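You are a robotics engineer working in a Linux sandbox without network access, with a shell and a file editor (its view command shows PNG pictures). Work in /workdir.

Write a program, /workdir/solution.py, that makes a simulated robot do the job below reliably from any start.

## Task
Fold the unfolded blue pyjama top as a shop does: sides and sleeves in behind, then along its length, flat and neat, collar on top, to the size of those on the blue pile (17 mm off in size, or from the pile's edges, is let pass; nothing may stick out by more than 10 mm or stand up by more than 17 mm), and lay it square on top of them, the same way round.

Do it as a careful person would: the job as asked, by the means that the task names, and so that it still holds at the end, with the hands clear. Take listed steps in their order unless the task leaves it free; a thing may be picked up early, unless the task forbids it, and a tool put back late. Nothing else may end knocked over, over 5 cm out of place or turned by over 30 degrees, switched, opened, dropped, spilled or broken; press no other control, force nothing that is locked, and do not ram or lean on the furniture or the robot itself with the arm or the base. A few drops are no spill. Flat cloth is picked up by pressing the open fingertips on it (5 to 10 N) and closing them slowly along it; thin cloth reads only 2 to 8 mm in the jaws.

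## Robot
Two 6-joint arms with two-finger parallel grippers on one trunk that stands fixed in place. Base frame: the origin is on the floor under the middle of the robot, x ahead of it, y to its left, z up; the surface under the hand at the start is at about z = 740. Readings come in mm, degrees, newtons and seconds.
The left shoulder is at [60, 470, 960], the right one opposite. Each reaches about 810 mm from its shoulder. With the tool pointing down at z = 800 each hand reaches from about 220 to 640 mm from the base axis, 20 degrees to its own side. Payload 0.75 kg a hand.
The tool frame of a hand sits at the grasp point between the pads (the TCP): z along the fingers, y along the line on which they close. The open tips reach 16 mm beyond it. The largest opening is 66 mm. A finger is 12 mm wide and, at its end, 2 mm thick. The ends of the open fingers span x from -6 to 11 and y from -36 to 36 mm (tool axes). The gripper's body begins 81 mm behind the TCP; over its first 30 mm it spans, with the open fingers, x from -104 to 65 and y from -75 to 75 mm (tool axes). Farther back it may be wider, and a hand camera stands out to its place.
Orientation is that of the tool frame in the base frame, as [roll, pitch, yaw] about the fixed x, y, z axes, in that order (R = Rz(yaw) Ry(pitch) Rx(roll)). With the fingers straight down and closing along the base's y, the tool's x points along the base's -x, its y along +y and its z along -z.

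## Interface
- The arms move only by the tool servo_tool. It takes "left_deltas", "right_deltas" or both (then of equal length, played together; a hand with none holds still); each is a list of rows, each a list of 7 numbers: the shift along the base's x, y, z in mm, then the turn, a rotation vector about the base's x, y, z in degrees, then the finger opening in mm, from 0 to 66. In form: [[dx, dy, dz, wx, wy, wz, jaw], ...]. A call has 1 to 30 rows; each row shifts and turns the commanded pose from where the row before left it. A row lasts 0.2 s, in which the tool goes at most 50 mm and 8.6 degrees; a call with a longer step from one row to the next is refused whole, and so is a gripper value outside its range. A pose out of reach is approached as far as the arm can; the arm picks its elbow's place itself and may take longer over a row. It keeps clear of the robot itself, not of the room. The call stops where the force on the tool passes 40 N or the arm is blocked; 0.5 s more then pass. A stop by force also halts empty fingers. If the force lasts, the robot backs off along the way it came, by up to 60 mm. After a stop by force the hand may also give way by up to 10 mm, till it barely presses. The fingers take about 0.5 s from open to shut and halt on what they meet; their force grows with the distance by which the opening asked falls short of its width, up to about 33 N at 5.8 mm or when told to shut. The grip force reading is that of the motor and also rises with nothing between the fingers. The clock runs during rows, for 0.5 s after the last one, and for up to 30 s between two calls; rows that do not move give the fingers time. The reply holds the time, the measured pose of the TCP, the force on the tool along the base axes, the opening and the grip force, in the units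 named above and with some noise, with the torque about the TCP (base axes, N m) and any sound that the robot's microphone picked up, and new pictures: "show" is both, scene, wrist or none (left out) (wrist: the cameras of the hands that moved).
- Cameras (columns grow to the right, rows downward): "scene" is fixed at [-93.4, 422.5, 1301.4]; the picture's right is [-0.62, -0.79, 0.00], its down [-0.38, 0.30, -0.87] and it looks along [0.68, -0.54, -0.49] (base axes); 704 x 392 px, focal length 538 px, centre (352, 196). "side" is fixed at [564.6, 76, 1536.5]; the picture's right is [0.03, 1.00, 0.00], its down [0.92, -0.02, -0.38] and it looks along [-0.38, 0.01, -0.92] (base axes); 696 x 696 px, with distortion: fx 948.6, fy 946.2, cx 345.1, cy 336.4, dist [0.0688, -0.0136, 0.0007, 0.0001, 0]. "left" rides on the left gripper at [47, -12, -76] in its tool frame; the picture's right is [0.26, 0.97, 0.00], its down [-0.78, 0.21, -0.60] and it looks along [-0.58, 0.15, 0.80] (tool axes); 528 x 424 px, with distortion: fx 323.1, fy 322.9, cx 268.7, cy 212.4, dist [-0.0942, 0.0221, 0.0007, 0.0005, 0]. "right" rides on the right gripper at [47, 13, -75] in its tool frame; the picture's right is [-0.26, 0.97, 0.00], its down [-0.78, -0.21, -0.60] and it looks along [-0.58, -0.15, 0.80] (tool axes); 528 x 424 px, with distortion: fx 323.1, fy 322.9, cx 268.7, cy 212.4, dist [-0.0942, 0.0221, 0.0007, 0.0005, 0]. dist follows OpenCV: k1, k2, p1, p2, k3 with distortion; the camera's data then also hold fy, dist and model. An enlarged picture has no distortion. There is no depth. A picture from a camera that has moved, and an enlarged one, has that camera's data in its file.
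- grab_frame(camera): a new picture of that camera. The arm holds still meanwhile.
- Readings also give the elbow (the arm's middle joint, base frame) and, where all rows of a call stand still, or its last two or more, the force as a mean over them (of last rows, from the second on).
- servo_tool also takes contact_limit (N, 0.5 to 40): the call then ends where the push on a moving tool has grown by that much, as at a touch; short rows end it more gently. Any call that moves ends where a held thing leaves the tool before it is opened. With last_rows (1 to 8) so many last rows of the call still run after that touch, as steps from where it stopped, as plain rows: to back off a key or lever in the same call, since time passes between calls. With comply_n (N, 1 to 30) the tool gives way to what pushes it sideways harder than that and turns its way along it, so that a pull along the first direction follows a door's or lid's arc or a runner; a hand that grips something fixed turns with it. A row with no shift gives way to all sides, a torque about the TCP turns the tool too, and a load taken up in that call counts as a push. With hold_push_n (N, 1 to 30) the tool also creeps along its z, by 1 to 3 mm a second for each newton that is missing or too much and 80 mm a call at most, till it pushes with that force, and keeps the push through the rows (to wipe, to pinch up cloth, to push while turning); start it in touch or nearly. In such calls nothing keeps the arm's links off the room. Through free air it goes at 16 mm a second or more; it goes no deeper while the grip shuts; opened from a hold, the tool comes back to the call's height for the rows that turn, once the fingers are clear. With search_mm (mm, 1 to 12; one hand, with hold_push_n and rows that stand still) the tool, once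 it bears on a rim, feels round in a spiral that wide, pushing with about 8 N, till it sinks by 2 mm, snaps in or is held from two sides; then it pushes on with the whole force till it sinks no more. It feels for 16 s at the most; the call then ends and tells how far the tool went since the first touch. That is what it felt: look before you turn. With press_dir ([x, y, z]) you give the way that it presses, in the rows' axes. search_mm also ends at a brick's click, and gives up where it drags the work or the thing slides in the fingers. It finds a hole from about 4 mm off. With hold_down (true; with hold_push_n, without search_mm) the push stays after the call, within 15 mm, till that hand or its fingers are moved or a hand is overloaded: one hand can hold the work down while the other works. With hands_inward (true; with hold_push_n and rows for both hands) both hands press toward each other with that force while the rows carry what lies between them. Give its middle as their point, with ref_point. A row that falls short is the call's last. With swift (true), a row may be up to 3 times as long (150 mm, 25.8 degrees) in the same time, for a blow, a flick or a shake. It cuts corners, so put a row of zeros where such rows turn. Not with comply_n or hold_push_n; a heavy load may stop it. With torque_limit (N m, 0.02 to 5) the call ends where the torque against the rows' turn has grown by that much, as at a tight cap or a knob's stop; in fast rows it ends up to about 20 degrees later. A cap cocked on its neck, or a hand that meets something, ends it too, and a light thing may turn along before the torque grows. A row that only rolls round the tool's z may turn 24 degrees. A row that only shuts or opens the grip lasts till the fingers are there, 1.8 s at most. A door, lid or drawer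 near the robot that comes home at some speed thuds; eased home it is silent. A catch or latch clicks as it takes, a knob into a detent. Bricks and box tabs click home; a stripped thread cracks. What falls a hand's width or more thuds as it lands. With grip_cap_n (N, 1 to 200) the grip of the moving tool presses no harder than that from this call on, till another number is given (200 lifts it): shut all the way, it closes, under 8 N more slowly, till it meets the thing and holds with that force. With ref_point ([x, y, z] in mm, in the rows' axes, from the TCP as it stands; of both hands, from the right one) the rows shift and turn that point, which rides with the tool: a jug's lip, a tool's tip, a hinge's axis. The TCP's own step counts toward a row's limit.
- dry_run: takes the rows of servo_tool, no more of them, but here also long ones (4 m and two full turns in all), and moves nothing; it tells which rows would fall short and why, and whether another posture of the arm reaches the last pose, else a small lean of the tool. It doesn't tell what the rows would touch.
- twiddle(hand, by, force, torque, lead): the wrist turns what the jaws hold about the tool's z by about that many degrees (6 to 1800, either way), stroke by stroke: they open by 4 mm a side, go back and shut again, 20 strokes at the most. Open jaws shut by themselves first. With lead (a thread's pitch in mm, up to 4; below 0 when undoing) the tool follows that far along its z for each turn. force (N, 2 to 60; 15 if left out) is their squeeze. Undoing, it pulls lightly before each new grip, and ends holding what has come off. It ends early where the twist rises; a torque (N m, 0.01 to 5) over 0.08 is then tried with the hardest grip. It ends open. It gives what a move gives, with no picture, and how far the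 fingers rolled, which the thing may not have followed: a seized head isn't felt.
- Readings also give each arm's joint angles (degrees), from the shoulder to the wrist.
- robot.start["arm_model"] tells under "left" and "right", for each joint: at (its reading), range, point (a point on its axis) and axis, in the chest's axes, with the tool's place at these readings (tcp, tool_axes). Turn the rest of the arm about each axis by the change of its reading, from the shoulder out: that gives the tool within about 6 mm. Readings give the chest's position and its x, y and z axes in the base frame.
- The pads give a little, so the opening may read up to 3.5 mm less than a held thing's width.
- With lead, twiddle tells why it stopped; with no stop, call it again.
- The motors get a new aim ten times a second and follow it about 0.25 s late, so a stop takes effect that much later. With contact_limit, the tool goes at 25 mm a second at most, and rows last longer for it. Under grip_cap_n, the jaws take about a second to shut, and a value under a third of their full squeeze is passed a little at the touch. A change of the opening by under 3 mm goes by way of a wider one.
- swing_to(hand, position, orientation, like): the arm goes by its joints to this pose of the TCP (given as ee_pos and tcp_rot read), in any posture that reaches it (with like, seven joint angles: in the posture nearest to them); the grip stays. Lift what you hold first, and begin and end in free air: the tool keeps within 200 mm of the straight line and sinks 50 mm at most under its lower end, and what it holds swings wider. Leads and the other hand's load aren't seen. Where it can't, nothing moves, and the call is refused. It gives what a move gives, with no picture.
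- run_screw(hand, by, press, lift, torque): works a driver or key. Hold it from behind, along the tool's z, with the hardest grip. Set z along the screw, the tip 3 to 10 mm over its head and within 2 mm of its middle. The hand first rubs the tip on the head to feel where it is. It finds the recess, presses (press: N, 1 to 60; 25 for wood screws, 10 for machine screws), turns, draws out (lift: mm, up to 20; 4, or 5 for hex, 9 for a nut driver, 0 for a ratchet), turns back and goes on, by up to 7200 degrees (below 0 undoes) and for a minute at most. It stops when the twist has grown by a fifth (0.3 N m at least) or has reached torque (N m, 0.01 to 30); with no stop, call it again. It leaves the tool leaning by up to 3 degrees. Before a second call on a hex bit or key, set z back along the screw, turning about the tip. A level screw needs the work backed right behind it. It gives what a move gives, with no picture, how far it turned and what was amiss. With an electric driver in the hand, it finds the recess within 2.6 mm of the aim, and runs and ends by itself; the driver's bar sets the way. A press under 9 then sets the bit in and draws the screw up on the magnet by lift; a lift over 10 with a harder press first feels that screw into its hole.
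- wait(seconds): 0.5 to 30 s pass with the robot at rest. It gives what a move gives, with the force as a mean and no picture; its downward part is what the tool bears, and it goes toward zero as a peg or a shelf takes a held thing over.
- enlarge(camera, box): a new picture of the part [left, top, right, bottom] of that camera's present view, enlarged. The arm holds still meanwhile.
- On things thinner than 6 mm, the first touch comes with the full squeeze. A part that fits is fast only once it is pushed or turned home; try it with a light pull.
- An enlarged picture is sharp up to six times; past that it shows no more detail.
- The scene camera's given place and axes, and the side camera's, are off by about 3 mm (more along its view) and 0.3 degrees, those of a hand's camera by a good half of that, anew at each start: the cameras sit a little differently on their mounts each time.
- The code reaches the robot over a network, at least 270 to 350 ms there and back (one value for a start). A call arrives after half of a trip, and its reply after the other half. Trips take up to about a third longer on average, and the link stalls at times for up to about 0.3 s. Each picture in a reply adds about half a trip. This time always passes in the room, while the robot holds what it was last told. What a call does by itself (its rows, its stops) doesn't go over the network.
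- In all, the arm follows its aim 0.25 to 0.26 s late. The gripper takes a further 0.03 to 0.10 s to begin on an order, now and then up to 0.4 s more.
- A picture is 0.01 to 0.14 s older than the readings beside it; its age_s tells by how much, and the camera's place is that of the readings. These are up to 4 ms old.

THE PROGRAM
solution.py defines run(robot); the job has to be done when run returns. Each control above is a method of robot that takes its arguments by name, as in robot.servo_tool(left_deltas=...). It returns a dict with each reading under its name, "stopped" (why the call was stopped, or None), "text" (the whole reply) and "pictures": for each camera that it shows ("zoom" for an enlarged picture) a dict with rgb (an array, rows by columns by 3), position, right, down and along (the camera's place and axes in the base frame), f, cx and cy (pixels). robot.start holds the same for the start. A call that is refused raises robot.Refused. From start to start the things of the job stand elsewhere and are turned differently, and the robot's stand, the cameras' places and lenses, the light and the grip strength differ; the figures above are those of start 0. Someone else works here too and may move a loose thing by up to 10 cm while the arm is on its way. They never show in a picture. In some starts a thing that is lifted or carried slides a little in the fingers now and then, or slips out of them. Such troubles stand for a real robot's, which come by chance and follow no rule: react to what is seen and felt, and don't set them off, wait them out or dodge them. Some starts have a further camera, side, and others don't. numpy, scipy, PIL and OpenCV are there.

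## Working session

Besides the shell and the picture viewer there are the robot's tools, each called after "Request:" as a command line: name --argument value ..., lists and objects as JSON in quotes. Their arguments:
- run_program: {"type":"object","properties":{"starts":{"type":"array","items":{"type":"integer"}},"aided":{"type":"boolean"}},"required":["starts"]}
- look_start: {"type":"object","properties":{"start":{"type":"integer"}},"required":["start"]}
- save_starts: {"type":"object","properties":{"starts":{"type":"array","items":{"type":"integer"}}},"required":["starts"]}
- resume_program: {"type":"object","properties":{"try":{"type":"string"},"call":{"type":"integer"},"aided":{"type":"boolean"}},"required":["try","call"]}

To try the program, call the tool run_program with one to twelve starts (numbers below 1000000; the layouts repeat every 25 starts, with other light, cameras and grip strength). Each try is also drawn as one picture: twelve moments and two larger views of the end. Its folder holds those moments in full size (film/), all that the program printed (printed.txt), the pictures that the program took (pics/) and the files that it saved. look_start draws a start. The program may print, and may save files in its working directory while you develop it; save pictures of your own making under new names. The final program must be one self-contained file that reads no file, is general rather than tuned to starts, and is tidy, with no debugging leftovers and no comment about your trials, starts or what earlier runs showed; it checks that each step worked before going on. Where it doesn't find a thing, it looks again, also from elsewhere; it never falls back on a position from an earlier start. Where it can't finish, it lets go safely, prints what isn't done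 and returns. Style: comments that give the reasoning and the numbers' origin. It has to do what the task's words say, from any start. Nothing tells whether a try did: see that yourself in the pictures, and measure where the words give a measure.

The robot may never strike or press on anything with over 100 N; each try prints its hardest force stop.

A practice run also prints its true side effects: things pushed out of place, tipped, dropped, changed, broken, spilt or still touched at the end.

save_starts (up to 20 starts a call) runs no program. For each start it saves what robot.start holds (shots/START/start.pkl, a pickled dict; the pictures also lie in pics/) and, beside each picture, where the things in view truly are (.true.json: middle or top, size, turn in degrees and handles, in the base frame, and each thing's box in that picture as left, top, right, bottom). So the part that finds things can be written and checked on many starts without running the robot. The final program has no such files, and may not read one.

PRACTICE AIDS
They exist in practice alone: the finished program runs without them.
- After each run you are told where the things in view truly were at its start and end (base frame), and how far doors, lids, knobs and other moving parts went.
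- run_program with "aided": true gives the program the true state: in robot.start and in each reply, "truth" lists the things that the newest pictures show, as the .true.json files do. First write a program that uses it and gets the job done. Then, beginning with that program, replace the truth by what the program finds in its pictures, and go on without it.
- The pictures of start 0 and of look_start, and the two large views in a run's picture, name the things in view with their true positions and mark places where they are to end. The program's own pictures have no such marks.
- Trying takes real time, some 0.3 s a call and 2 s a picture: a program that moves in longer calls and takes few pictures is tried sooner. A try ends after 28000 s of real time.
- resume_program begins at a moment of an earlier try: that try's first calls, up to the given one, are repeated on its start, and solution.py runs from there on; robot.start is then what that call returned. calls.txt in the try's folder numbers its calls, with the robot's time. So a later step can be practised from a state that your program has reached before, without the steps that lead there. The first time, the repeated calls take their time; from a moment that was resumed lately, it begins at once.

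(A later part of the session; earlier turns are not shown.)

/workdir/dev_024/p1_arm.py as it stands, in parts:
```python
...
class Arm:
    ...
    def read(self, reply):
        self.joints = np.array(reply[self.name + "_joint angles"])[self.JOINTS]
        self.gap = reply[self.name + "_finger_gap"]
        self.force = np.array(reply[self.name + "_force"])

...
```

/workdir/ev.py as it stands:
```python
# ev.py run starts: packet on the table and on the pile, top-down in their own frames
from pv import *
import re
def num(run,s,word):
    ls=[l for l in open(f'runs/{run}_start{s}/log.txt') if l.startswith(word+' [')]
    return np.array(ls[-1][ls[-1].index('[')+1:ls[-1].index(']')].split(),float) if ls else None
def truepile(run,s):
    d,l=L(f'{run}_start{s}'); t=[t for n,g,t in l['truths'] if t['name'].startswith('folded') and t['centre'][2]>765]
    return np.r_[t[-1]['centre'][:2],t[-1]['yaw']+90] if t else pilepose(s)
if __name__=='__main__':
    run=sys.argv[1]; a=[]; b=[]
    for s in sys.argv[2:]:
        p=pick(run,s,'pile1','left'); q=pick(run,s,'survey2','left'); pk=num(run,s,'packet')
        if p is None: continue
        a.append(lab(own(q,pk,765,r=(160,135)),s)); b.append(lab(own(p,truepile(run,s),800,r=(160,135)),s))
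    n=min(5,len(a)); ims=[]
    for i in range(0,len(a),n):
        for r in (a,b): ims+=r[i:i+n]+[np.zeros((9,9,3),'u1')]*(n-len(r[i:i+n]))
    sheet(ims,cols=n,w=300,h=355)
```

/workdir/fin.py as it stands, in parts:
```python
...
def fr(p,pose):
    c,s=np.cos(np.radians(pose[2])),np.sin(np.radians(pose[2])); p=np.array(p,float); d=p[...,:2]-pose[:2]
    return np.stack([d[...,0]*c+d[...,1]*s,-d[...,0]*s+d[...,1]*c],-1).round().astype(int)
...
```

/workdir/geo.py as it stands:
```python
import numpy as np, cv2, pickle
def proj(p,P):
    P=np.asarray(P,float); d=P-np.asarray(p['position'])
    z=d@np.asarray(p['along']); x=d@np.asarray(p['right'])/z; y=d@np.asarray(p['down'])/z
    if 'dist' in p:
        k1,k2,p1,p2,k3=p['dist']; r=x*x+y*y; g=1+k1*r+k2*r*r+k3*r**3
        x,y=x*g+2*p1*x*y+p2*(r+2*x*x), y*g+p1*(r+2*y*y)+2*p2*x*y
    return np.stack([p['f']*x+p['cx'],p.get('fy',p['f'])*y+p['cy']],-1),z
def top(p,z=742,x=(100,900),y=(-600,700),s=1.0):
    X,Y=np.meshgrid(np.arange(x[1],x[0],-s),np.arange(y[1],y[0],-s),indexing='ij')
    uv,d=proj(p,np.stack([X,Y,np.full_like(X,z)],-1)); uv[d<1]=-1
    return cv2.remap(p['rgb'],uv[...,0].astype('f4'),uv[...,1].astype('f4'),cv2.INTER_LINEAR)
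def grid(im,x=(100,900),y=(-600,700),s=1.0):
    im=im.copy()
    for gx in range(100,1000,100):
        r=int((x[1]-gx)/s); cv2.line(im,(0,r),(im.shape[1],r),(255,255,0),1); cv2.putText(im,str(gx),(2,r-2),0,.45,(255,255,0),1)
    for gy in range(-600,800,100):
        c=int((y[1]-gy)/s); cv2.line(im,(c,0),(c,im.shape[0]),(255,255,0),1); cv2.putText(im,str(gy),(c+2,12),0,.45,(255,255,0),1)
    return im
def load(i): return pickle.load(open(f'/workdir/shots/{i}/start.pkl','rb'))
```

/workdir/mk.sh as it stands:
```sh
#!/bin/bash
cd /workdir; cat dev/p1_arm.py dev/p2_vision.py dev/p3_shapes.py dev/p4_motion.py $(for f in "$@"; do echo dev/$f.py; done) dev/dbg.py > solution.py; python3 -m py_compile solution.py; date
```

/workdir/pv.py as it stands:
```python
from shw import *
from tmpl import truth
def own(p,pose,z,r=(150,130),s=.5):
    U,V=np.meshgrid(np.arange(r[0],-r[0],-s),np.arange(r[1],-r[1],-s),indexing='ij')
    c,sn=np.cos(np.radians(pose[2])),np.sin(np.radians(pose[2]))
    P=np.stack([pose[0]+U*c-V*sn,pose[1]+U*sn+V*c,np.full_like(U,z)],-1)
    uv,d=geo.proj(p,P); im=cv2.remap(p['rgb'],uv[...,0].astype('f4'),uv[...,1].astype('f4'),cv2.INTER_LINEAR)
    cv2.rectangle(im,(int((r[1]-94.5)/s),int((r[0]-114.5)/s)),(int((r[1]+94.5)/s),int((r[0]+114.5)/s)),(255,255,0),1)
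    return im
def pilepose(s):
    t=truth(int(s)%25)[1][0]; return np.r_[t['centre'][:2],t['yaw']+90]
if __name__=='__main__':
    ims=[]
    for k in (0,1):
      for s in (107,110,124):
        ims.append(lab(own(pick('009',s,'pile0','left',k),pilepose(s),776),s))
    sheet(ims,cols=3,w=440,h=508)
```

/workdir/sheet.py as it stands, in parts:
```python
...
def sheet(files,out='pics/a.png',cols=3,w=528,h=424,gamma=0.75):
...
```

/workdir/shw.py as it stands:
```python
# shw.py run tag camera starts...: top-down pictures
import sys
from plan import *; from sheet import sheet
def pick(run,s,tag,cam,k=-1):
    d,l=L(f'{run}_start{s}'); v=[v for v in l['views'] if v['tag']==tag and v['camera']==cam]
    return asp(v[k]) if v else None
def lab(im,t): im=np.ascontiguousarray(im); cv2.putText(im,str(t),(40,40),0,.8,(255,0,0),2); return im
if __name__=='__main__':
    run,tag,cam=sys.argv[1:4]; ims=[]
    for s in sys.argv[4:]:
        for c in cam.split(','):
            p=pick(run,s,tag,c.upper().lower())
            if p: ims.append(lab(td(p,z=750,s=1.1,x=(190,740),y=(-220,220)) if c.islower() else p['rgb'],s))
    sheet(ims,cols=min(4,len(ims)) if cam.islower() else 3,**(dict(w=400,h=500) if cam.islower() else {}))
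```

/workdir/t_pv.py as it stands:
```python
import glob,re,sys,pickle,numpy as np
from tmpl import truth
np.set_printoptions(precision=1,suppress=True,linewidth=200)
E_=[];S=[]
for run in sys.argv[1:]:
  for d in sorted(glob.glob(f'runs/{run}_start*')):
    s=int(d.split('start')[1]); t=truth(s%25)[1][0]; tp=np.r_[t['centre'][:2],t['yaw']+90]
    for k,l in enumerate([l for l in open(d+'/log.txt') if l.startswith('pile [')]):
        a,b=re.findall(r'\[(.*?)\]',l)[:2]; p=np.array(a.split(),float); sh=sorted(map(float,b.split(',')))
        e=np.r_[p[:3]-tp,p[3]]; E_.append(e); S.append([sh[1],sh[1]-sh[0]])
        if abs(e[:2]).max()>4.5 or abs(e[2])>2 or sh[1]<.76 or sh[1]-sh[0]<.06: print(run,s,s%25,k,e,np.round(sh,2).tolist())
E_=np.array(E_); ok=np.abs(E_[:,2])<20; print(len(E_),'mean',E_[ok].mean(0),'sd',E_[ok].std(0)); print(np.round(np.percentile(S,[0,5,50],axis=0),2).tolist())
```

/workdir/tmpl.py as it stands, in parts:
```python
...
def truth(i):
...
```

```bash
cd /workdir && python3 t_pv.py 020 021 022 023 024 2>&1 | awk '{print $1,$2,$3,$4,$5,$6,$7,$8,$9}' | sort -k3,3n | head -70; python3 - <<'E'
from tmpl import truth
for i in (5,12,4,9,11,0,1):
    sh,pl,*_=truth(i)
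    for t in pl: print(i,{k:t[k] for k in t if k not in ('box',)})
E
```

```text
020 525 0 0 [-4. 4.7 -1.6 -0.2] [0.73,
020 525 0 1 [-3.1 4.6 -0.9 -0.7] [0.78,
021 550 0 0 [-1.2 4.7 -1.6 -0.2] [0.69,
022 575 0 0 [ 0.2 4.7 -1.7 -0.2]
022 575 0 1 [ 1.1 6. -0.8 -0.6]
023 600 0 0 [-5.6 4.2 -1.5 -0.4] [0.7,
023 600 0 1 [-4.9 4.8 -0.7 -0.7] [0.81,
024 625 0 0 [-1. 4.9 -1.7 -0.2] [0.71,
024 625 0 1 [-0.2 6.2 -0.8 -0.4] [0.82,
114 mean [-0.7 1.1 -0.6 -0.3] sd [5.4 3.3
[[0.8, 0.08], [0.86, 0.09], [0.95, 0.12]]   
023 601 1 0 [-4.1 4.7 -0.1 -0.2] [0.84,
023 601 1 1 [-5. 4.5 -0.3 -0.2] [0.8,
023 601 1 2 [-5.1 4.4 -0.3 -0.2] [0.85,
022 579 4 0 [-8.6 -0.5 -0.9 -0.1] [0.83,
022 579 4 1 [-8.4 -0.5 -1. -0. ]
023 604 4 0 [-7.8 -0.4 -1.1 -0.1] [0.83,
023 604 4 1 [-7.5 -0.4 -1.2 -0.1] [0.83,
024 629 4 0 [-7. -0.8 -0.9 0.4] [0.83,
024 629 4 1 [-6.8 -0.5 -1. 0.3] [0.81,
020 530 5 0 [11.9 -4. -1.2 -0.5] [0.85,
020 530 5 1 [11.7 -4.1 -1.4 -0.1] [0.84,
021 555 5 0 [11.6 -4.1 -1.1 -0. ]
021 555 5 1 [12. -3.6 -1.3 0.1] [0.85,
022 580 5 0 [12.5 -3.7 -1.1 -0.4] [0.85,
022 580 5 1 [11.9 -3.7 -1.3 -0. ]
021 556 6 0 [ 5.3 -4.6 -1.2 0.1]
021 556 6 1 [ 5.4 -5. -1.2 -0.2]
023 606 6 0 [ 4.5 -5.7 -1.5 0.
023 606 6 1 [ 4.4 -5.6 -1.4 -0.
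024 631 6 0 [ 4.3 -4.7 -1.5 0.3]
024 631 6 1 [ 4.5 -4.9 -1.4 0.3]
022 582 7 0 [ 4.6 0. -0.9 -0.8]
022 582 7 1 [ 4.9 0.1 -1. -0.6]
023 607 7 0 [ 5.6 1.1 -1. -0.9]
023 607 7 1 [ 4.7 1.2 -1. -0.8]
024 632 7 0 [ 6. 0.9 -0.7 -1.1]
024 632 7 1 [ 5.2 1.1 -0.9 -0.9]
021 558 8 0 [-5.2 4.6 -0.1 0.3] [0.84,
022 583 8 0 [-6.6 5.1 0. -0.3] [0.81,
022 583 8 1 [-5.5 4. -0.7 -0.7] [0.82,
020 534 9 0 [-6.7 6.1 0.1 -0.4] [0.83,
020 534 9 1 [-6.2 6.1 -0.2 -0.4] [0.83,
023 609 9 0 [-6.3 6. -0.2 -0.5] [0.84,
023 609 9 1 [-5.9 5.7 -0.3 -0.4] [0.83,
024 634 9 0 [-6.4 8. -0.3 -0.5] [0.81,
024 634 9 1 [-7.7 7.4 -0.3 -0.5] [0.82,
020 536 11 0 [ 6.3 -0.8 -0.6 -0.1]
020 536 11 1 [ 6.3 -1.1 -0.8 -0.2]
021 561 11 0 [ 7.7 -1.3 -0.3 0.
023 611 11 0 [ 5.9 -0.6 -0.1 -0.3]
023 611 11 1 [ 6.4 -0.8 -0.9 -0.3]
023 612 12 0 [-10.2 4.8 0.4 -0.8] [0.69,
023 612 12 1 [-11.4 5.7 0.3 -0.4] [0.83,
024 637 12 0 [-10.5 4.4 0.3 -0.5] [0.7,
024 637 12 1 [-12.1 4.7 0.4 -0.3] [0.84,
024 638 13 0 [-5. 1.1 -0.4 -1.2] [0.84,
024 638 13 1 [-5.9 1.4 -0.3 -1.1] [0.84,
022 589 14 0 [-7.1 0.9 0.3 -0.4] [0.79,
022 589 14 1 [-6.4 -0.9 -0.7 -0.6] [0.84,
021 566 16 0 [ 5.7 -2.1 -2. -0.7]
021 566 16 1 [ 5.7 -0.2 -2. -0.2]
020 542 17 0 [-3.9 6.5 0. -0.7] [0.79,
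020 542 17 1 [-4.8 6.5 0.2 -0.5] [0.82,
023 617 17 0 [-4.4 5.1 0. -1. ]
024 642 17 0 [-3.8 5.9 0.2 -0.6] [0.81,
024 642 17 1 [-4.1 6.5 0.2 -0.4] [0.82,
021 573 23 0 [-4.6 5.9 0.3 -0.1] [0.81,
022 599 24 1 [-5.1 1.6 -0.6 -0.2] [0.83,
5 {'name': 'folded blue pyjama top', 'centre': [323.0, 401.0, 771.0], 'size': [189.0, 229.0, 21.0], 'yaw': -70.0, 'tilt': 0, 'foot_top_z': [761.0, 782.0]}
5 {'name': 'folded blue pyjama top', 'centre': [321.0, 405.0, 750.0], 'size': [189.0, 229.0, 21.0], 'yaw': -73.0, 'tilt': 0, 'foot_top_z': [738.0, 762.0]}
12 {'name': 'folded blue pyjama top', 'centre': [327.0, 446.0, 771.0], 'size': [189.0, 229.0, 21.0], 'yaw': -105.0, 'tilt': 0, 'foot_top_z': [761.0, 782.0]}
12 {'name': 'folded blue pyjama top', 'centre': [325.0, 448.0, 750.0], 'size': [189.0, 229.0, 21.0], 'yaw': -107.0, 'tilt': 0, 'foot_top_z': [738.0, 762.0]}
4 {'name': 'folded blue pyjama top', 'centre': [335.0, 398.0, 771.0], 'size': [189.0, 229.0, 21.0], 'yaw': -77.0, 'tilt': 0, 'foot_top_z': [761.0, 782.0]}
4 {'name': 'folded blue pyjama top', 'centre': [334.0, 407.0, 750.0], 'size': [189.0, 229.0, 21.0], 'yaw': -80.0, 'tilt': 0, 'foot_top_z': [738.0, 762.0]}
9 {'name': 'folded blue pyjama top', 'centre': [333.0, 405.0, 771.0], 'size': [189.0, 229.0, 21.0], 'yaw': -71.0, 'tilt': 0, 'foot_top_z': [761.0, 782.0]}
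9 {'name': 'folded blue pyjama top', 'centre': [331.0, 411.0, 750.0], 'size': [189.0, 229.0, 21.0], 'yaw': -74.0, 'tilt': 0, 'foot_top_z': [738.0, 762.0]}
11 {'name': 'folded blue pyjama top', 'centre': [358.0, 376.0, 771.0], 'size': [189.0, 229.0, 21.0], 'yaw': -96.0, 'tilt': 0, 'foot_top_z': [761.0, 782.0]}
11 {'name': 'folded blue pyjama top', 'centre': [356.0, 374.0, 750.0], 'size': [189.0, 229.0, 21.0], 'yaw': -99.0, 'tilt': 0, 'foot_top_z': [738.0, 762.0]}
0 {'name': 'folded blue pyjama top', 'centre': [361.0, 475.0, 771.0], 'size': [189.0, 229.0, 21.0], 'yaw': -84.0, 'tilt': 0, 'foot_top_z': [761.0, 782.0]}
0 {'name': 'folded blue pyjama top', 'centre': [361.0, 482.0, 750.0], 'size': [189.0, 229.0, 21.0], 'yaw': -87.0, 'tilt': 0, 'foot_top_z': [738.0, 762.0]}
1 {'name': 'folded blue pyjama top', 'centre': [328.0, 397.0, 771.0], 'size': [189.0, 229.0, 21.0], 'yaw': -67.0, 'tilt': 0, 'foot_top_z': [761.0, 782.0]}
1 {'name': 'folded blue pyjama top', 'centre': [325.0, 400.0, 750.0], 'size': [189.0, 229.0, 21.0], 'yaw': -70.0, 'tilt': 0, 'foot_top_z': [738.0, 762.0]}
```

```bash
cd /workdir && cat > t_pv2.py <<'E'
from pv import *
import re
ims=[]
for run,s in (('022',580),('024',637),('024',629),('024',634),('023',611),('024',631)):
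    p=pick(run,s,'pile0','left'); tp=pilepose(s)
    im=own(p,tp,776)
    l=[l for l in open(f'runs/{run}_start{s}/log.txt') if l.startswith('pile [')][0]
    e=np.array(re.findall(r'\[(.*?)\]',l)[0].split(),float)
    H=np.array([(96, 0), (99, 28), (108, 51), (97, 61), (88, 88), (-98, 88), (-109, 72), (-114, 35)], float)
    W=np.vstack([H,H[:0:-1]*[1,-1]])*(1+e[3]/100)
    def R(a): a=np.radians(a); return np.array([[np.cos(a),-np.sin(a)],[np.sin(a),np.cos(a)]])
    P=(W@R(e[2]).T+e[:2]-tp[:2])@R(tp[2])
    cv2.polylines(im,[np.c_[(130-P[:,1])*2,(150-P[:,0])*2].astype(np.int32)],True,(255,0,0),1)
    ims.append(lab(im,s))
sheet(ims,cols=3,w=440,h=508)
E
python3 t_pv2.py
```

```text
(no output)
```

View /workdir/pics/a.png

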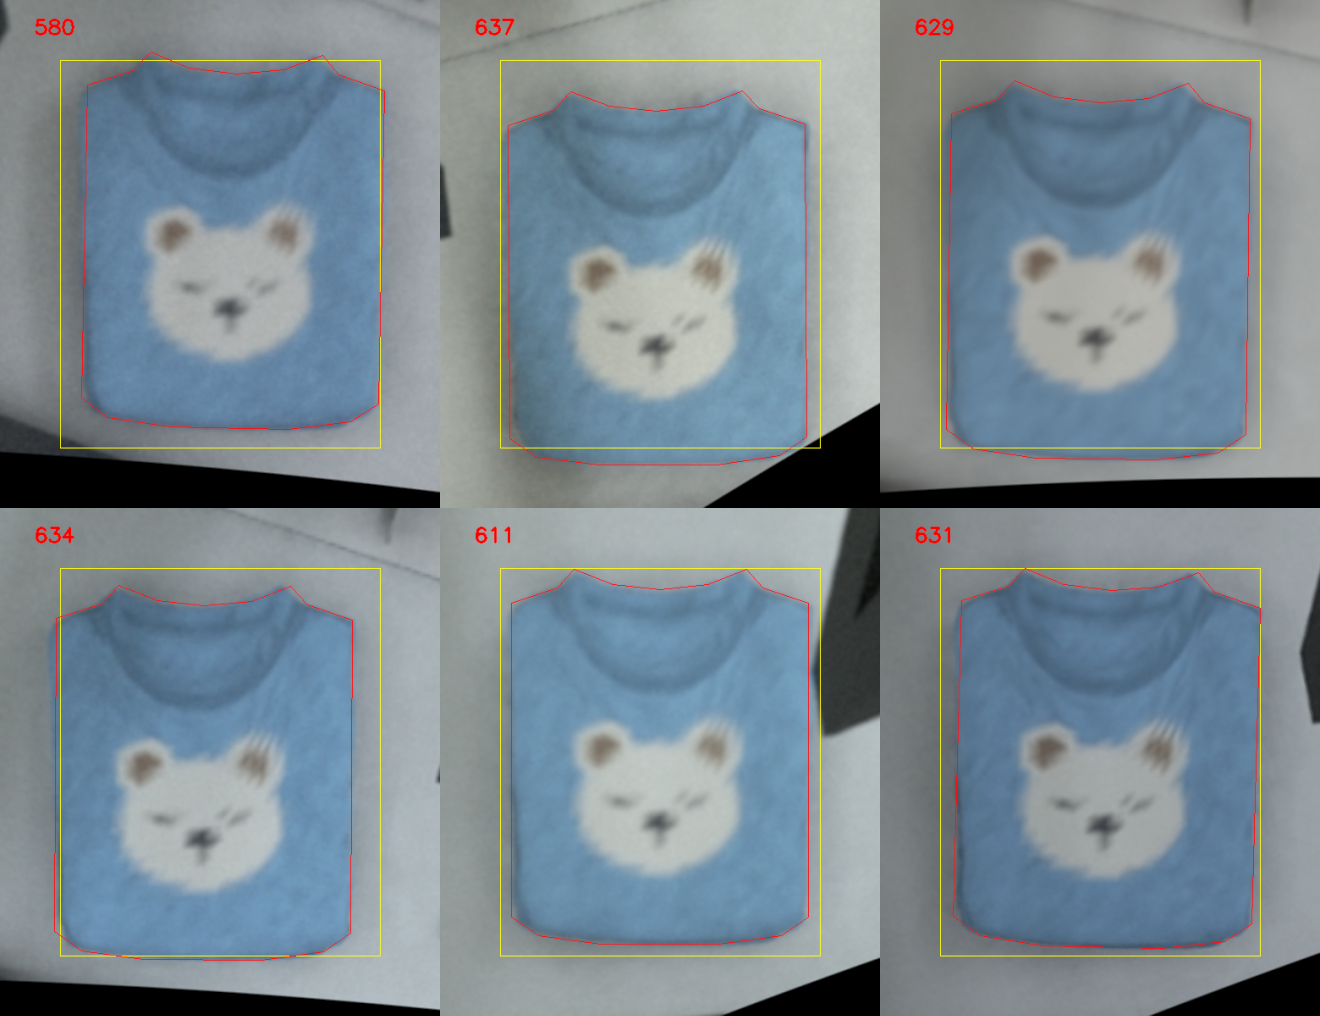

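```bash
cd /workdir && python3 - <<'E'
import pickle,glob,numpy as np
from tmpl import truth
np.set_printoptions(precision=2,suppress=True,linewidth=200)
for lay in (5,12,4,9,11):
    for d in sorted(glob.glob('runs/02[0-4]_start*')):
        s=int(d.split('start')[1])
        if s%25!=lay: continue
        l=pickle.load(open(d+'/log.pkl','rb'))
        t=[t for n,tag,t in l['truths'] if t['name'].startswith('folded blue') and t['centre'][2]>765]
        top=[x for x in open(d+'/log.txt') if x.startswith('top ')][0].split(']')[0]
        sh,pl,hem,u,v=truth(lay)
        print(lay,s,l['errors'][:6],l['errors'][6:12],t[0]['centre'],pl[0]['centre'],top,hem.round(1))
E
```

```text
5 530 [ 0.15 -0.06 -0.25  1.89 -3.14 -3.09] [ 0.68  0.21 -0.01 -3.25 -0.34  3.78] [323.0, 401.0, 771.0] [323.0, 401.0, 771.0] top [653.9   7.9   5.6   0.1  -0.4 [646.   15.5]
5 555 [-0.07  0.27 -0.58  1.73 -2.94 -3.11] [ 0.56  0.36 -0.2  -3.27 -0.59  3.68] [323.0, 401.0, 771.0] [323.0, 401.0, 771.0] top [654.7   8.6   5.7   0.2  -0.3 [646.   15.5]
5 580 [ 0.11 -0.03 -0.25  1.82 -3.24 -3.03] [ 0.44  0.61 -0.51 -3.24 -0.19  3.5 ] [323.0, 401.0, 771.0] [323.0, 401.0, 771.0] top [655.4   8.4   5.7   0.4  -0.1 [646.   15.5]
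12 612 [-0.97  0.18 -0.22 -0.52  3.69 -2.17] [ 0.86 -0.41  0.43  0.65 -1.21 -1.46] [327.0, 446.0, 771.0] [327.0, 446.0, 771.0] top [636.1   4.4   5.4  -0.1   0.1 [640.  -3.]
12 637 [-0.99  0.46 -0.35 -0.54  3.9  -2.24] [ 0.87  0.27 -0.18  0.58 -0.92 -1.59] [327.0, 446.0, 771.0] [327.0, 446.0, 771.0] top [635.8   4.7   5.4  -0.1   0.1 [640.  -3.]
4 579 [-0.64  0.23 -0.41  1.69  3.08  1.32] [-0.37  0.17  0.4   1.73  1.77 -4.06] [335.0, 398.0, 771.0] [335.0, 398.0, 771.0] top [632.3  -0.8  13.5  -0.2  -0.2 [639.5  -2. ]
4 604 [-0.47  0.24 -0.35  1.76  2.89  1.08] [-0.6  -0.35  0.76  1.72  1.84 -4.36] [335.0, 398.0, 771.0] [335.0, 398.0, 771.0] top [631.8  -2.   13.3  -0.2  -0.2 [639.5  -2. ]
4 629 [-0.65  0.78 -0.65  1.89  2.92  1.4 ] [-0.69  0.02  0.41  1.71  1.91 -4.58] [335.0, 398.0, 771.0] [335.0, 398.0, 771.0] top [632.5  -1.7  13.5  -0.2   0.1 [639.5  -2. ]
9 534 [ 0.02  0.47 -0.11 -3.18  1.72  0.88] [-0.05  0.38 -0.75  2.58 -0.08  1.02] [333.0, 405.0, 771.0] [333.0, 405.0, 771.0] top [649.2  23.5   7.4   0.   -0.  [649.5  14.5]
9 609 [-0.01  0.63 -0.47 -3.2   1.91  0.75] [ 0.32  0.12 -0.28  2.5  -0.26  1.33] [332.0, 405.0, 771.0] [333.0, 405.0, 771.0] top [648.6  23.4   7.3   0.   -0.3 [649.5  14.5]
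9 634 [ 0.46  0.32  0.02 -3.19  1.38  1.07] [ 0.25  0.26 -0.35  2.38 -0.32  1.39] [333.0, 405.0, 771.0] [333.0, 405.0, 771.0] top [648.3  22.4   7.2   0.    0.1 [649.5  14.5]
11 536 [-0.59  0.26 -0.44  2.2  -1.05 -2.77] [ 0.08  0.41 -0.33  0.02 -1.61  2.8 ] [358.0, 376.0, 771.0] [358.0, 376.0, 771.0] top [695.3 -49.8   3.8  -0.   -0.2 [688. -50.]
11 561 [-0.76  0.35 -0.45  2.27 -1.08 -2.95] [-0.06  0.5  -0.62  0.05 -1.41  2.87] [358.0, 376.0, 771.0] [358.0, 376.0, 771.0] top [696.8 -48.8   3.9  -0.1  -0.1 [688. -50.]
11 611 [-0.66  0.27 -0.38  2.29 -1.13 -2.67] [-0.04  0.18 -0.23  0.03 -1.52  2.71] [358.0, 376.0, 771.0] [358.0, 376.0, 771.0] top [694.  -49.4   3.8  -0.5  -0.2 [688. -50.]
11 636 [-0.9  -0.05 -0.23  2.26 -0.99 -3.04] [ 0.15 -0.04 -0.01 -0.03 -1.94  3.06] [358.0, 376.0, 771.0] [358.0, 376.0, 771.0] top [695.6 -48.8   3.8  -0.2  -0.2 [688. -50.]
```

```bash
cd /workdir && cat fin.py && python3 fin.py 024 && python3 fin.py 023
```

```text
# fin.py run: final truth in the pile's frame
from ev import *
import glob
np.set_printoptions(precision=0,suppress=True,linewidth=220)
def fr(p,pose):
    c,s=np.cos(np.radians(pose[2])),np.sin(np.radians(pose[2])); p=np.array(p,float); d=p[...,:2]-pose[:2]
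    return np.stack([d[...,0]*c+d[...,1]*s,-d[...,0]*s+d[...,1]*c],-1).round().astype(int)
if __name__=='__main__':
  run=sys.argv[1]
  for d in sorted(glob.glob(f'runs/{run}_start*')):
    s=d.split('start')[1]; l=pickle.load(open(d+'/log.pkl','rb')); pl=truepile(run,s); T={}
    for n,g,t in l['truths']:
        if t['name'].startswith('unf') and 'own_corners' in t: T[g]=t; last=t
    t=last; oc=fr(t['own_corners'],pl); nk=fr(t['neck'],pl)
    print(s,'cor',*fr(t['corners'],pl),'hem',*oc[:2],'tips',*oc[2:],'nk',nk,'shear',nk[1]-oc[:2,1].mean(),'z',*[f"{T[k]['top_z']-(740 if k[0]=='s' else 782):.0f}" for k in T if k in('survey2a','survey2','pile1') or k[:2]=='t_'][:],f"{t['top_z']-782:.0f}")
625 cor [-120  -88] [  77 -108] [87 73] [-94  96] hem [82 59] [ 70 -88] tips [12 49] [ -9 -54] nk [ 88 -11] shear 3.5 z 41 46 38 38 38 38
626 cor [-113  -88] [  78 -105] [88 90] [-93  97] hem [75 69] [ 70 -86] tips [29 52] [ -4 -31] nk [93  0] shear 8.5 z 40 43 37 37 33 33
627 cor [ 88 -88] [ 87 105] [-103   90] [-102  -83] hem [74 83] [ 78 -66] tips [20 70] [ 23 -39] nk [99 19] shear 10.5 z 39 47 37 37 35 35
629 cor [-103  -93] [101 -93] [93 93] [-97  85] hem [82 78] [ 94 -73] tips [17 57] [  6 -44] nk [99  7] shear 4.5 z 41 41 37 37 37 37
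631 cor [ 80 -85] [ 88 102] [-109   96] [-111  -81] hem [68 86] [ 75 -69] tips [15 75] [  4 -36] nk [95 16] shear 7.5 z 41 45 36 33 33 33
632 cor [-117 -102] [ 92 -94] [ 73 107] [-112   86] hem [68 74] [ 64 -86] tips [16 45] [ 12 -25] nk [93  2] shear 8.0 z 41 39 33 30 30 30
634 cor [-117  -97] [ 100 -117] [69 76] [-96  78] hem [81 29] [  92 -106] tips [11 38] [-17 -38] nk [ 79 -20] shear 18.5 z 41 45 44 40 36 36
636 cor [ 82 -97] [80 88] [-101   96] [-122  -91] hem [69 70] [ 67 -80] tips [22 42] [  1 -35] nk [86 -4] shear 1.0 z 37 42 37 38 34 34
637 cor [109 -72] [ 99 100] [-92  87] [-94 -77] hem [81 78] [ 84 -61] tips [44 52] [ 45 -48] nk [111   7] shear -1.5 z 40 46 40 41 41 41
638 cor [-86 -80] [103 -76] [ 83 104] [-98  82] hem [82 85] [ 94 -60] tips [26 69] [  8 -37] nk [102  19] shear 6.5 z 42 42 42 42 42 42
640 cor [-120  -82] [ 80 -91] [81 92] [-94 104] hem [75 65] [ 63 -83] tips [24 53] [ -1 -40] nk [ 90 -10] shear -1.0 z 40 44 36 35 33 33
642 cor [-96 -95] [114 -80] [95 99] [-90  81] hem [73 80] [ 89 -73] tips [33 61] [ 31 -35] nk [113   4] shear 0.5 z 39 41 34 34 34 34
600 cor [ -89 -124] [ 116 -106] [87 92] [-94  60] hem [97 57] [109 -91] tips [19 28] [  4 -67] nk [ 93 -13] shear 4.0 z 37 37 34 32 32 32
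601 cor [-114  -89] [  86 -117] [92 77] [-97  84] hem [58 70] [ 60 -80] tips [34  2] [ 53 -19] nk [100 -22] shear -17.0 z 50 43 42 38 37 37
602 cor [ 94 -76] [ 76 102] [-105   91] [-98 -85] hem [73 88] [ 86 -63] tips [13 53] [-39  -4] nk [92  3] shear -9.5 z 44 42 40 39 39 39
604 cor [ -99 -112] [ 109 -111] [81 68] [-82  74] hem [87 26] [  99 -101] tips [21 23] [-14 -54] nk [ 92 -26] shear 11.5 z 39 40 39 38 32 32
606 cor [  76 -103] [92 88] [-109   92] [-126  -83] hem [51 92] [ 59 -63] tips [-4 15] [ 20 -53] nk [91 -9] shear -23.5 z 45 38 35 34 33 33
607 cor [-115  -92] [ 85 -94] [77 95] [-108   94] hem [77 82] [ 79 -78] tips [51 -1] [-38  -8] nk [85  4] shear 2.0 z 43 40 36 36 36 36
609 cor [-107  -96] [111 -98] [94 89] [-92  79] hem [100  68] [100 -85] tips [18 39] [-18 -52] nk [ 82 -21] shear -12.5 z 35 41 35 31 31 31
611 cor [  78 -117] [92 82] [-93  93] [-117  -89] hem [69 83] [ 68 -78] tips [ 31 -20] [47 68] nk [92 -7] shear -9.5 z 43 42 39 37 36 36
612 cor [110 -97] [110  84] [-78  95] [-88 -91] hem [107  70] [ 99 -84] tips [ 71 -60] [  6 -34] nk [105  -7] shear 0.0 z 45 40 39 39 39 39
613 cor [103 -88] [103  85] [-97  96] [-112  -80] hem [100  34] [ 96 -82] tips [ 7 51] [-14 -42] nk [81 -8] shear 16.0 z 41 40 40 40 40 40
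615 cor [-107  -92] [  91 -102] [ 89 102] [-96  82] hem [74 74] [ 68 -76] tips [ 4 -8] [ 39 -43] nk [98  4] shear 5.0 z 44 45 40 40 40 40
617 cor [ 324 -524] [ 328 -345] [ -26 -347] [ -31 -449] hem [ 322 -362] [ 316 -515] tips [ -19 -378] [  90 -441] nk [  27 -407] shear 31.5 z 28
```

```bash
cd /workdir && cat > t_off.py <<'E'
from fin import *
import re
np.set_printoptions(precision=1)
X=[];Y=[];Z=[]
for run in ('022','023','024'):
  for d in sorted(glob.glob(f'runs/{run}_start*')):
    s=d.split('start')[1]; l=pickle.load(open(d+'/log.pkl','rb')); pl=truepile(run,s)
    t=[t for n,g,t in l['truths'] if t['name'].startswith('unf') and 'own_corners' in t][-1]
    c=fr(t['corners'],pl)
    if np.abs(c).max()>150: continue
    mid=np.r_[np.sort(c[:,0])[:2].mean()+114,c[:,1].mean()]
    L=open(d+'/log.txt').read()
    e=np.array(re.findall(r'\npile \[(.*?)\]',L)[-1].split(),float)
    pe=re.findall(r'\nplaced \[(.*?)\]',L)
    off=fr(e[:2],pl); X.append(np.r_[off,e[2]-pl[2]]); Y.append(mid)
    print(run,s,int(s)%25,'est-true',X[-1],'laid (fold edge, side)',mid,'sum',mid+off,pe[0] if pe else '')
X=np.array(X);Y=np.array(Y)
for k in (0,1): print(np.polyfit(X[:,k],Y[:,k],1),Y[:,k].mean(),Y[:,k].std(),(Y[:,k]+X[:,k]).mean(),(Y[:,k]+X[:,k]).std())
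E
python3 t_off.py
```

```text
022 575 0 est-true [ 2.   6.  -0.8] laid (fold edge, side) [ 5.5 -0.8] sum [7.5 5.2]   3.    3.   -1.6 228.5 182.8
022 576 1 est-true [-2.   4.  -0.7] laid (fold edge, side) [13.   6.8] sum [11.  10.8]   1.3   8.   -0.3 228.4 185.4
022 577 2 est-true [ -2.  -10.   -1.6] laid (fold edge, side) [8.5 4. ] sum [ 6.5 -6. ]   2.9   7.8  -3.  228.5 179.8
022 578 3 est-true [ 0.   1.  -0.5] laid (fold edge, side) [ 5.5 -0.5] sum [5.5 0.5]  -2.8  -1.1  -3.  224.7 200.6
022 579 4 est-true [-8.  1. -1.] laid (fold edge, side) [17.   8.8] sum [9.  9.8]  -2.2   7.4  -0.2 229.3 181.8
022 580 5 est-true [10.  -8.  -1.3] laid (fold edge, side) [-5.  10.5] sum [5.  2.5]   0.2   1.1  -1.9 231.2 185.7
022 582 7 est-true [ 5. -1. -1.] laid (fold edge, side) [5.5 3.2] sum [10.5  2.2]   3.6   1.1   3.2 227.8 184.2
022 583 8 est-true [-7.   1.  -0.7] laid (fold edge, side) [16.   1.8] sum [9.  2.8]   2.9   4.7  -1.4 231.8 176.6
022 585 10 est-true [-3.   3.  -1.2] laid (fold edge, side) [11.   3.2] sum [8.  6.2]   0.4   2.5  -1.  226.2 191.2
022 589 14 est-true [-6.   0.  -0.7] laid (fold edge, side) [14.5  4.2] sum [8.5 4.2]   1.    0.5  -0.8 230.2 181.6
022 594 19 est-true [-1. -2. -1.] laid (fold edge, side) [ 8.5 -0.8] sum [ 7.5 -2.8]   4.2   1.7  -0.5 230.7 190.3
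022 599 24 est-true [-5.   1.  -0.6] laid (fold edge, side) [15.5  1.8] sum [10.5  2.8]   0.3  -0.8  -4.  227.5 195.8
023 600 0 est-true [-3.   4.  -0.7] laid (fold edge, side) [ 22.5 -19.5] sum [ 19.5 -15.5]   0.6  -9.1   4.3 222.  194.4
023 601 1 est-true [-3.   6.  -0.3] laid (fold edge, side) [  8.5 -11.2] sum [ 5.5 -5.2]  -2.2  -8.7  -3.5 222.2 192.5
023 602 2 est-true [ 2.   2.  -0.7] laid (fold edge, side) [12.5  8. ] sum [14.5 10. ]   0.6   4.8   0.9 217.4 178.3
023 604 4 est-true [ -9.  -12.   -3.2] laid (fold edge, side) [ 23.5 -20.2] sum [ 14.5 -32.2]  -6.7  -2.5   1.2 215.  194.6
023 606 6 est-true [ 5.  -5.  -1.4] laid (fold edge, side) [-3.5 -1.5] sum [ 1.5 -6.5]  -3.1  -6.3  -6.8 224.9 192.6
023 607 7 est-true [ 5.  0. -1.] laid (fold edge, side) [2.5 0.8] sum [7.5 0.8]  -1.4  -0.3   1.1 220.8 191.3
023 609 9 est-true [-3.   7.  -0.3] laid (fold edge, side) [14.5 -6.5] sum [11.5  0.5]  -1.4  -6.2  -1.4 220.6 186.7
023 611 11 est-true [ 6.   0.  -0.9] laid (fold edge, side) [ 9.  -7.8] sum [15.  -7.8]   1.3  -9.3  -1.4 222.  196.6
023 612 12 est-true [-12.    3.    0.3] laid (fold edge, side) [31.  -2.2] sum [19.   0.8]  -4.7   0.5  -2.5 229.  190.1
023 613 13 est-true [-3.   2.  -0.3] laid (fold edge, side) [9.5 3.2] sum [6.5 5.2]  -4.5   2.9  -3.2 215.8 178.4
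023 615 15 est-true [-1.  -2.  -0.2] laid (fold edge, side) [12.5 -2.5] sum [11.5 -4.5]   0.2  -7.9  -0.8 222.5 198.1
024 625 0 est-true [ 0.   6.  -0.8] laid (fold edge, side) [ 7.  -6.8] sum [ 7.  -0.8]  -6.4  -0.7  -5.  216.7 188.3
024 626 1 est-true [-3.   2.  -0.3] laid (fold edge, side) [11.  -1.5] sum [8.  0.5]  -7.1   3.9  -2.8 218.8 195.8
024 627 2 est-true [ 1.  -1.  -0.8] laid (fold edge, side) [11.5  6. ] sum [12.5  5. ]   2.7   6.2   0.1 221.2 194. 
024 629 4 est-true [-7.  1. -1.] laid (fold edge, side) [14. -2.] sum [ 7. -1.]  -3.9  -0.3   1.5 224.  194.8
024 631 6 est-true [ 5.  -4.  -1.4] laid (fold edge, side) [4. 8.] sum [9. 4.]   1.8   6.3  -1.4 223.4 193.1
024 632 7 est-true [ 5.   0.  -0.9] laid (fold edge, side) [-0.5 -0.8] sum [ 4.5 -0.8]  -2.   -1.7   0.1 223.9 199.9
024 634 9 est-true [-5.  10.  -0.3] laid (fold edge, side) [  7.5 -15. ] sum [ 2.5 -5. ]  -7.1  -7.7  -2.3 215.6 191.9
024 636 11 est-true [ 5. -1. -1.] laid (fold edge, side) [ 2.5 -1. ] sum [ 7.5 -2. ]  -2.5  -1.8  -2.5 223.2 193.6
024 637 12 est-true [-13.    1.    0.4] laid (fold edge, side) [21.   9.5] sum [ 8.  10.5]  -5.2   7.3   1.7 232.7 181.6
024 638 13 est-true [-6.   1.  -0.3] laid (fold edge, side) [22.   7.5] sum [16.   8.5]  -2.8   4.6   2.8 223.  176.3
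024 640 15 est-true [ 1.  -1.  -0.2] laid (fold edge, side) [7.  5.8] sum [8.  4.8]  -5.6   0.6  -5.1 222.2 190.1
024 642 17 est-true [-5.   6.   0.2] laid (fold edge, side) [21.   1.2] sum [16.   7.2]   3.1   3.    3.8 231.6 184.8
[-1.2  9.1] 11.028571428571428 7.718200065099243 9.457142857142857 4.2213258387306105
[-0.3  0. ] -0.17857142857142858 7.485836967369837 0.42142857142857143 8.01555884972903
```

```bash
cd /workdir && grep -n "SLIP" dev/*.py | grep -v "^dev/e" ; ./mk.sh p5_task var && python3 fake.py 3 2>&1 | tail -5
```

```text
dev/p5_task.py:343:SLIP = 0   #dev
dev/p5_task.py:397:    if SLIP: fake_slip(rig)   #dev
dev/var.py:9:    global SLIP
dev/var.py:10:    SLIP=0; a=rig.left; rig.move({a:[(*a.aim,20.)]},rest=3,gain=0); rig.move({a:[(a.aim[0]+30*UP,a.aim[1],0.)]},rest=3,gain=0)
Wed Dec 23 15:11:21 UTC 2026
Not done: laying the top square on the pile (the top does not lie neatly on the pile).
3 [641.0, 420.0] 
   slide (32, 'l', (632, 106, 802), (-22, 75, -81))
```

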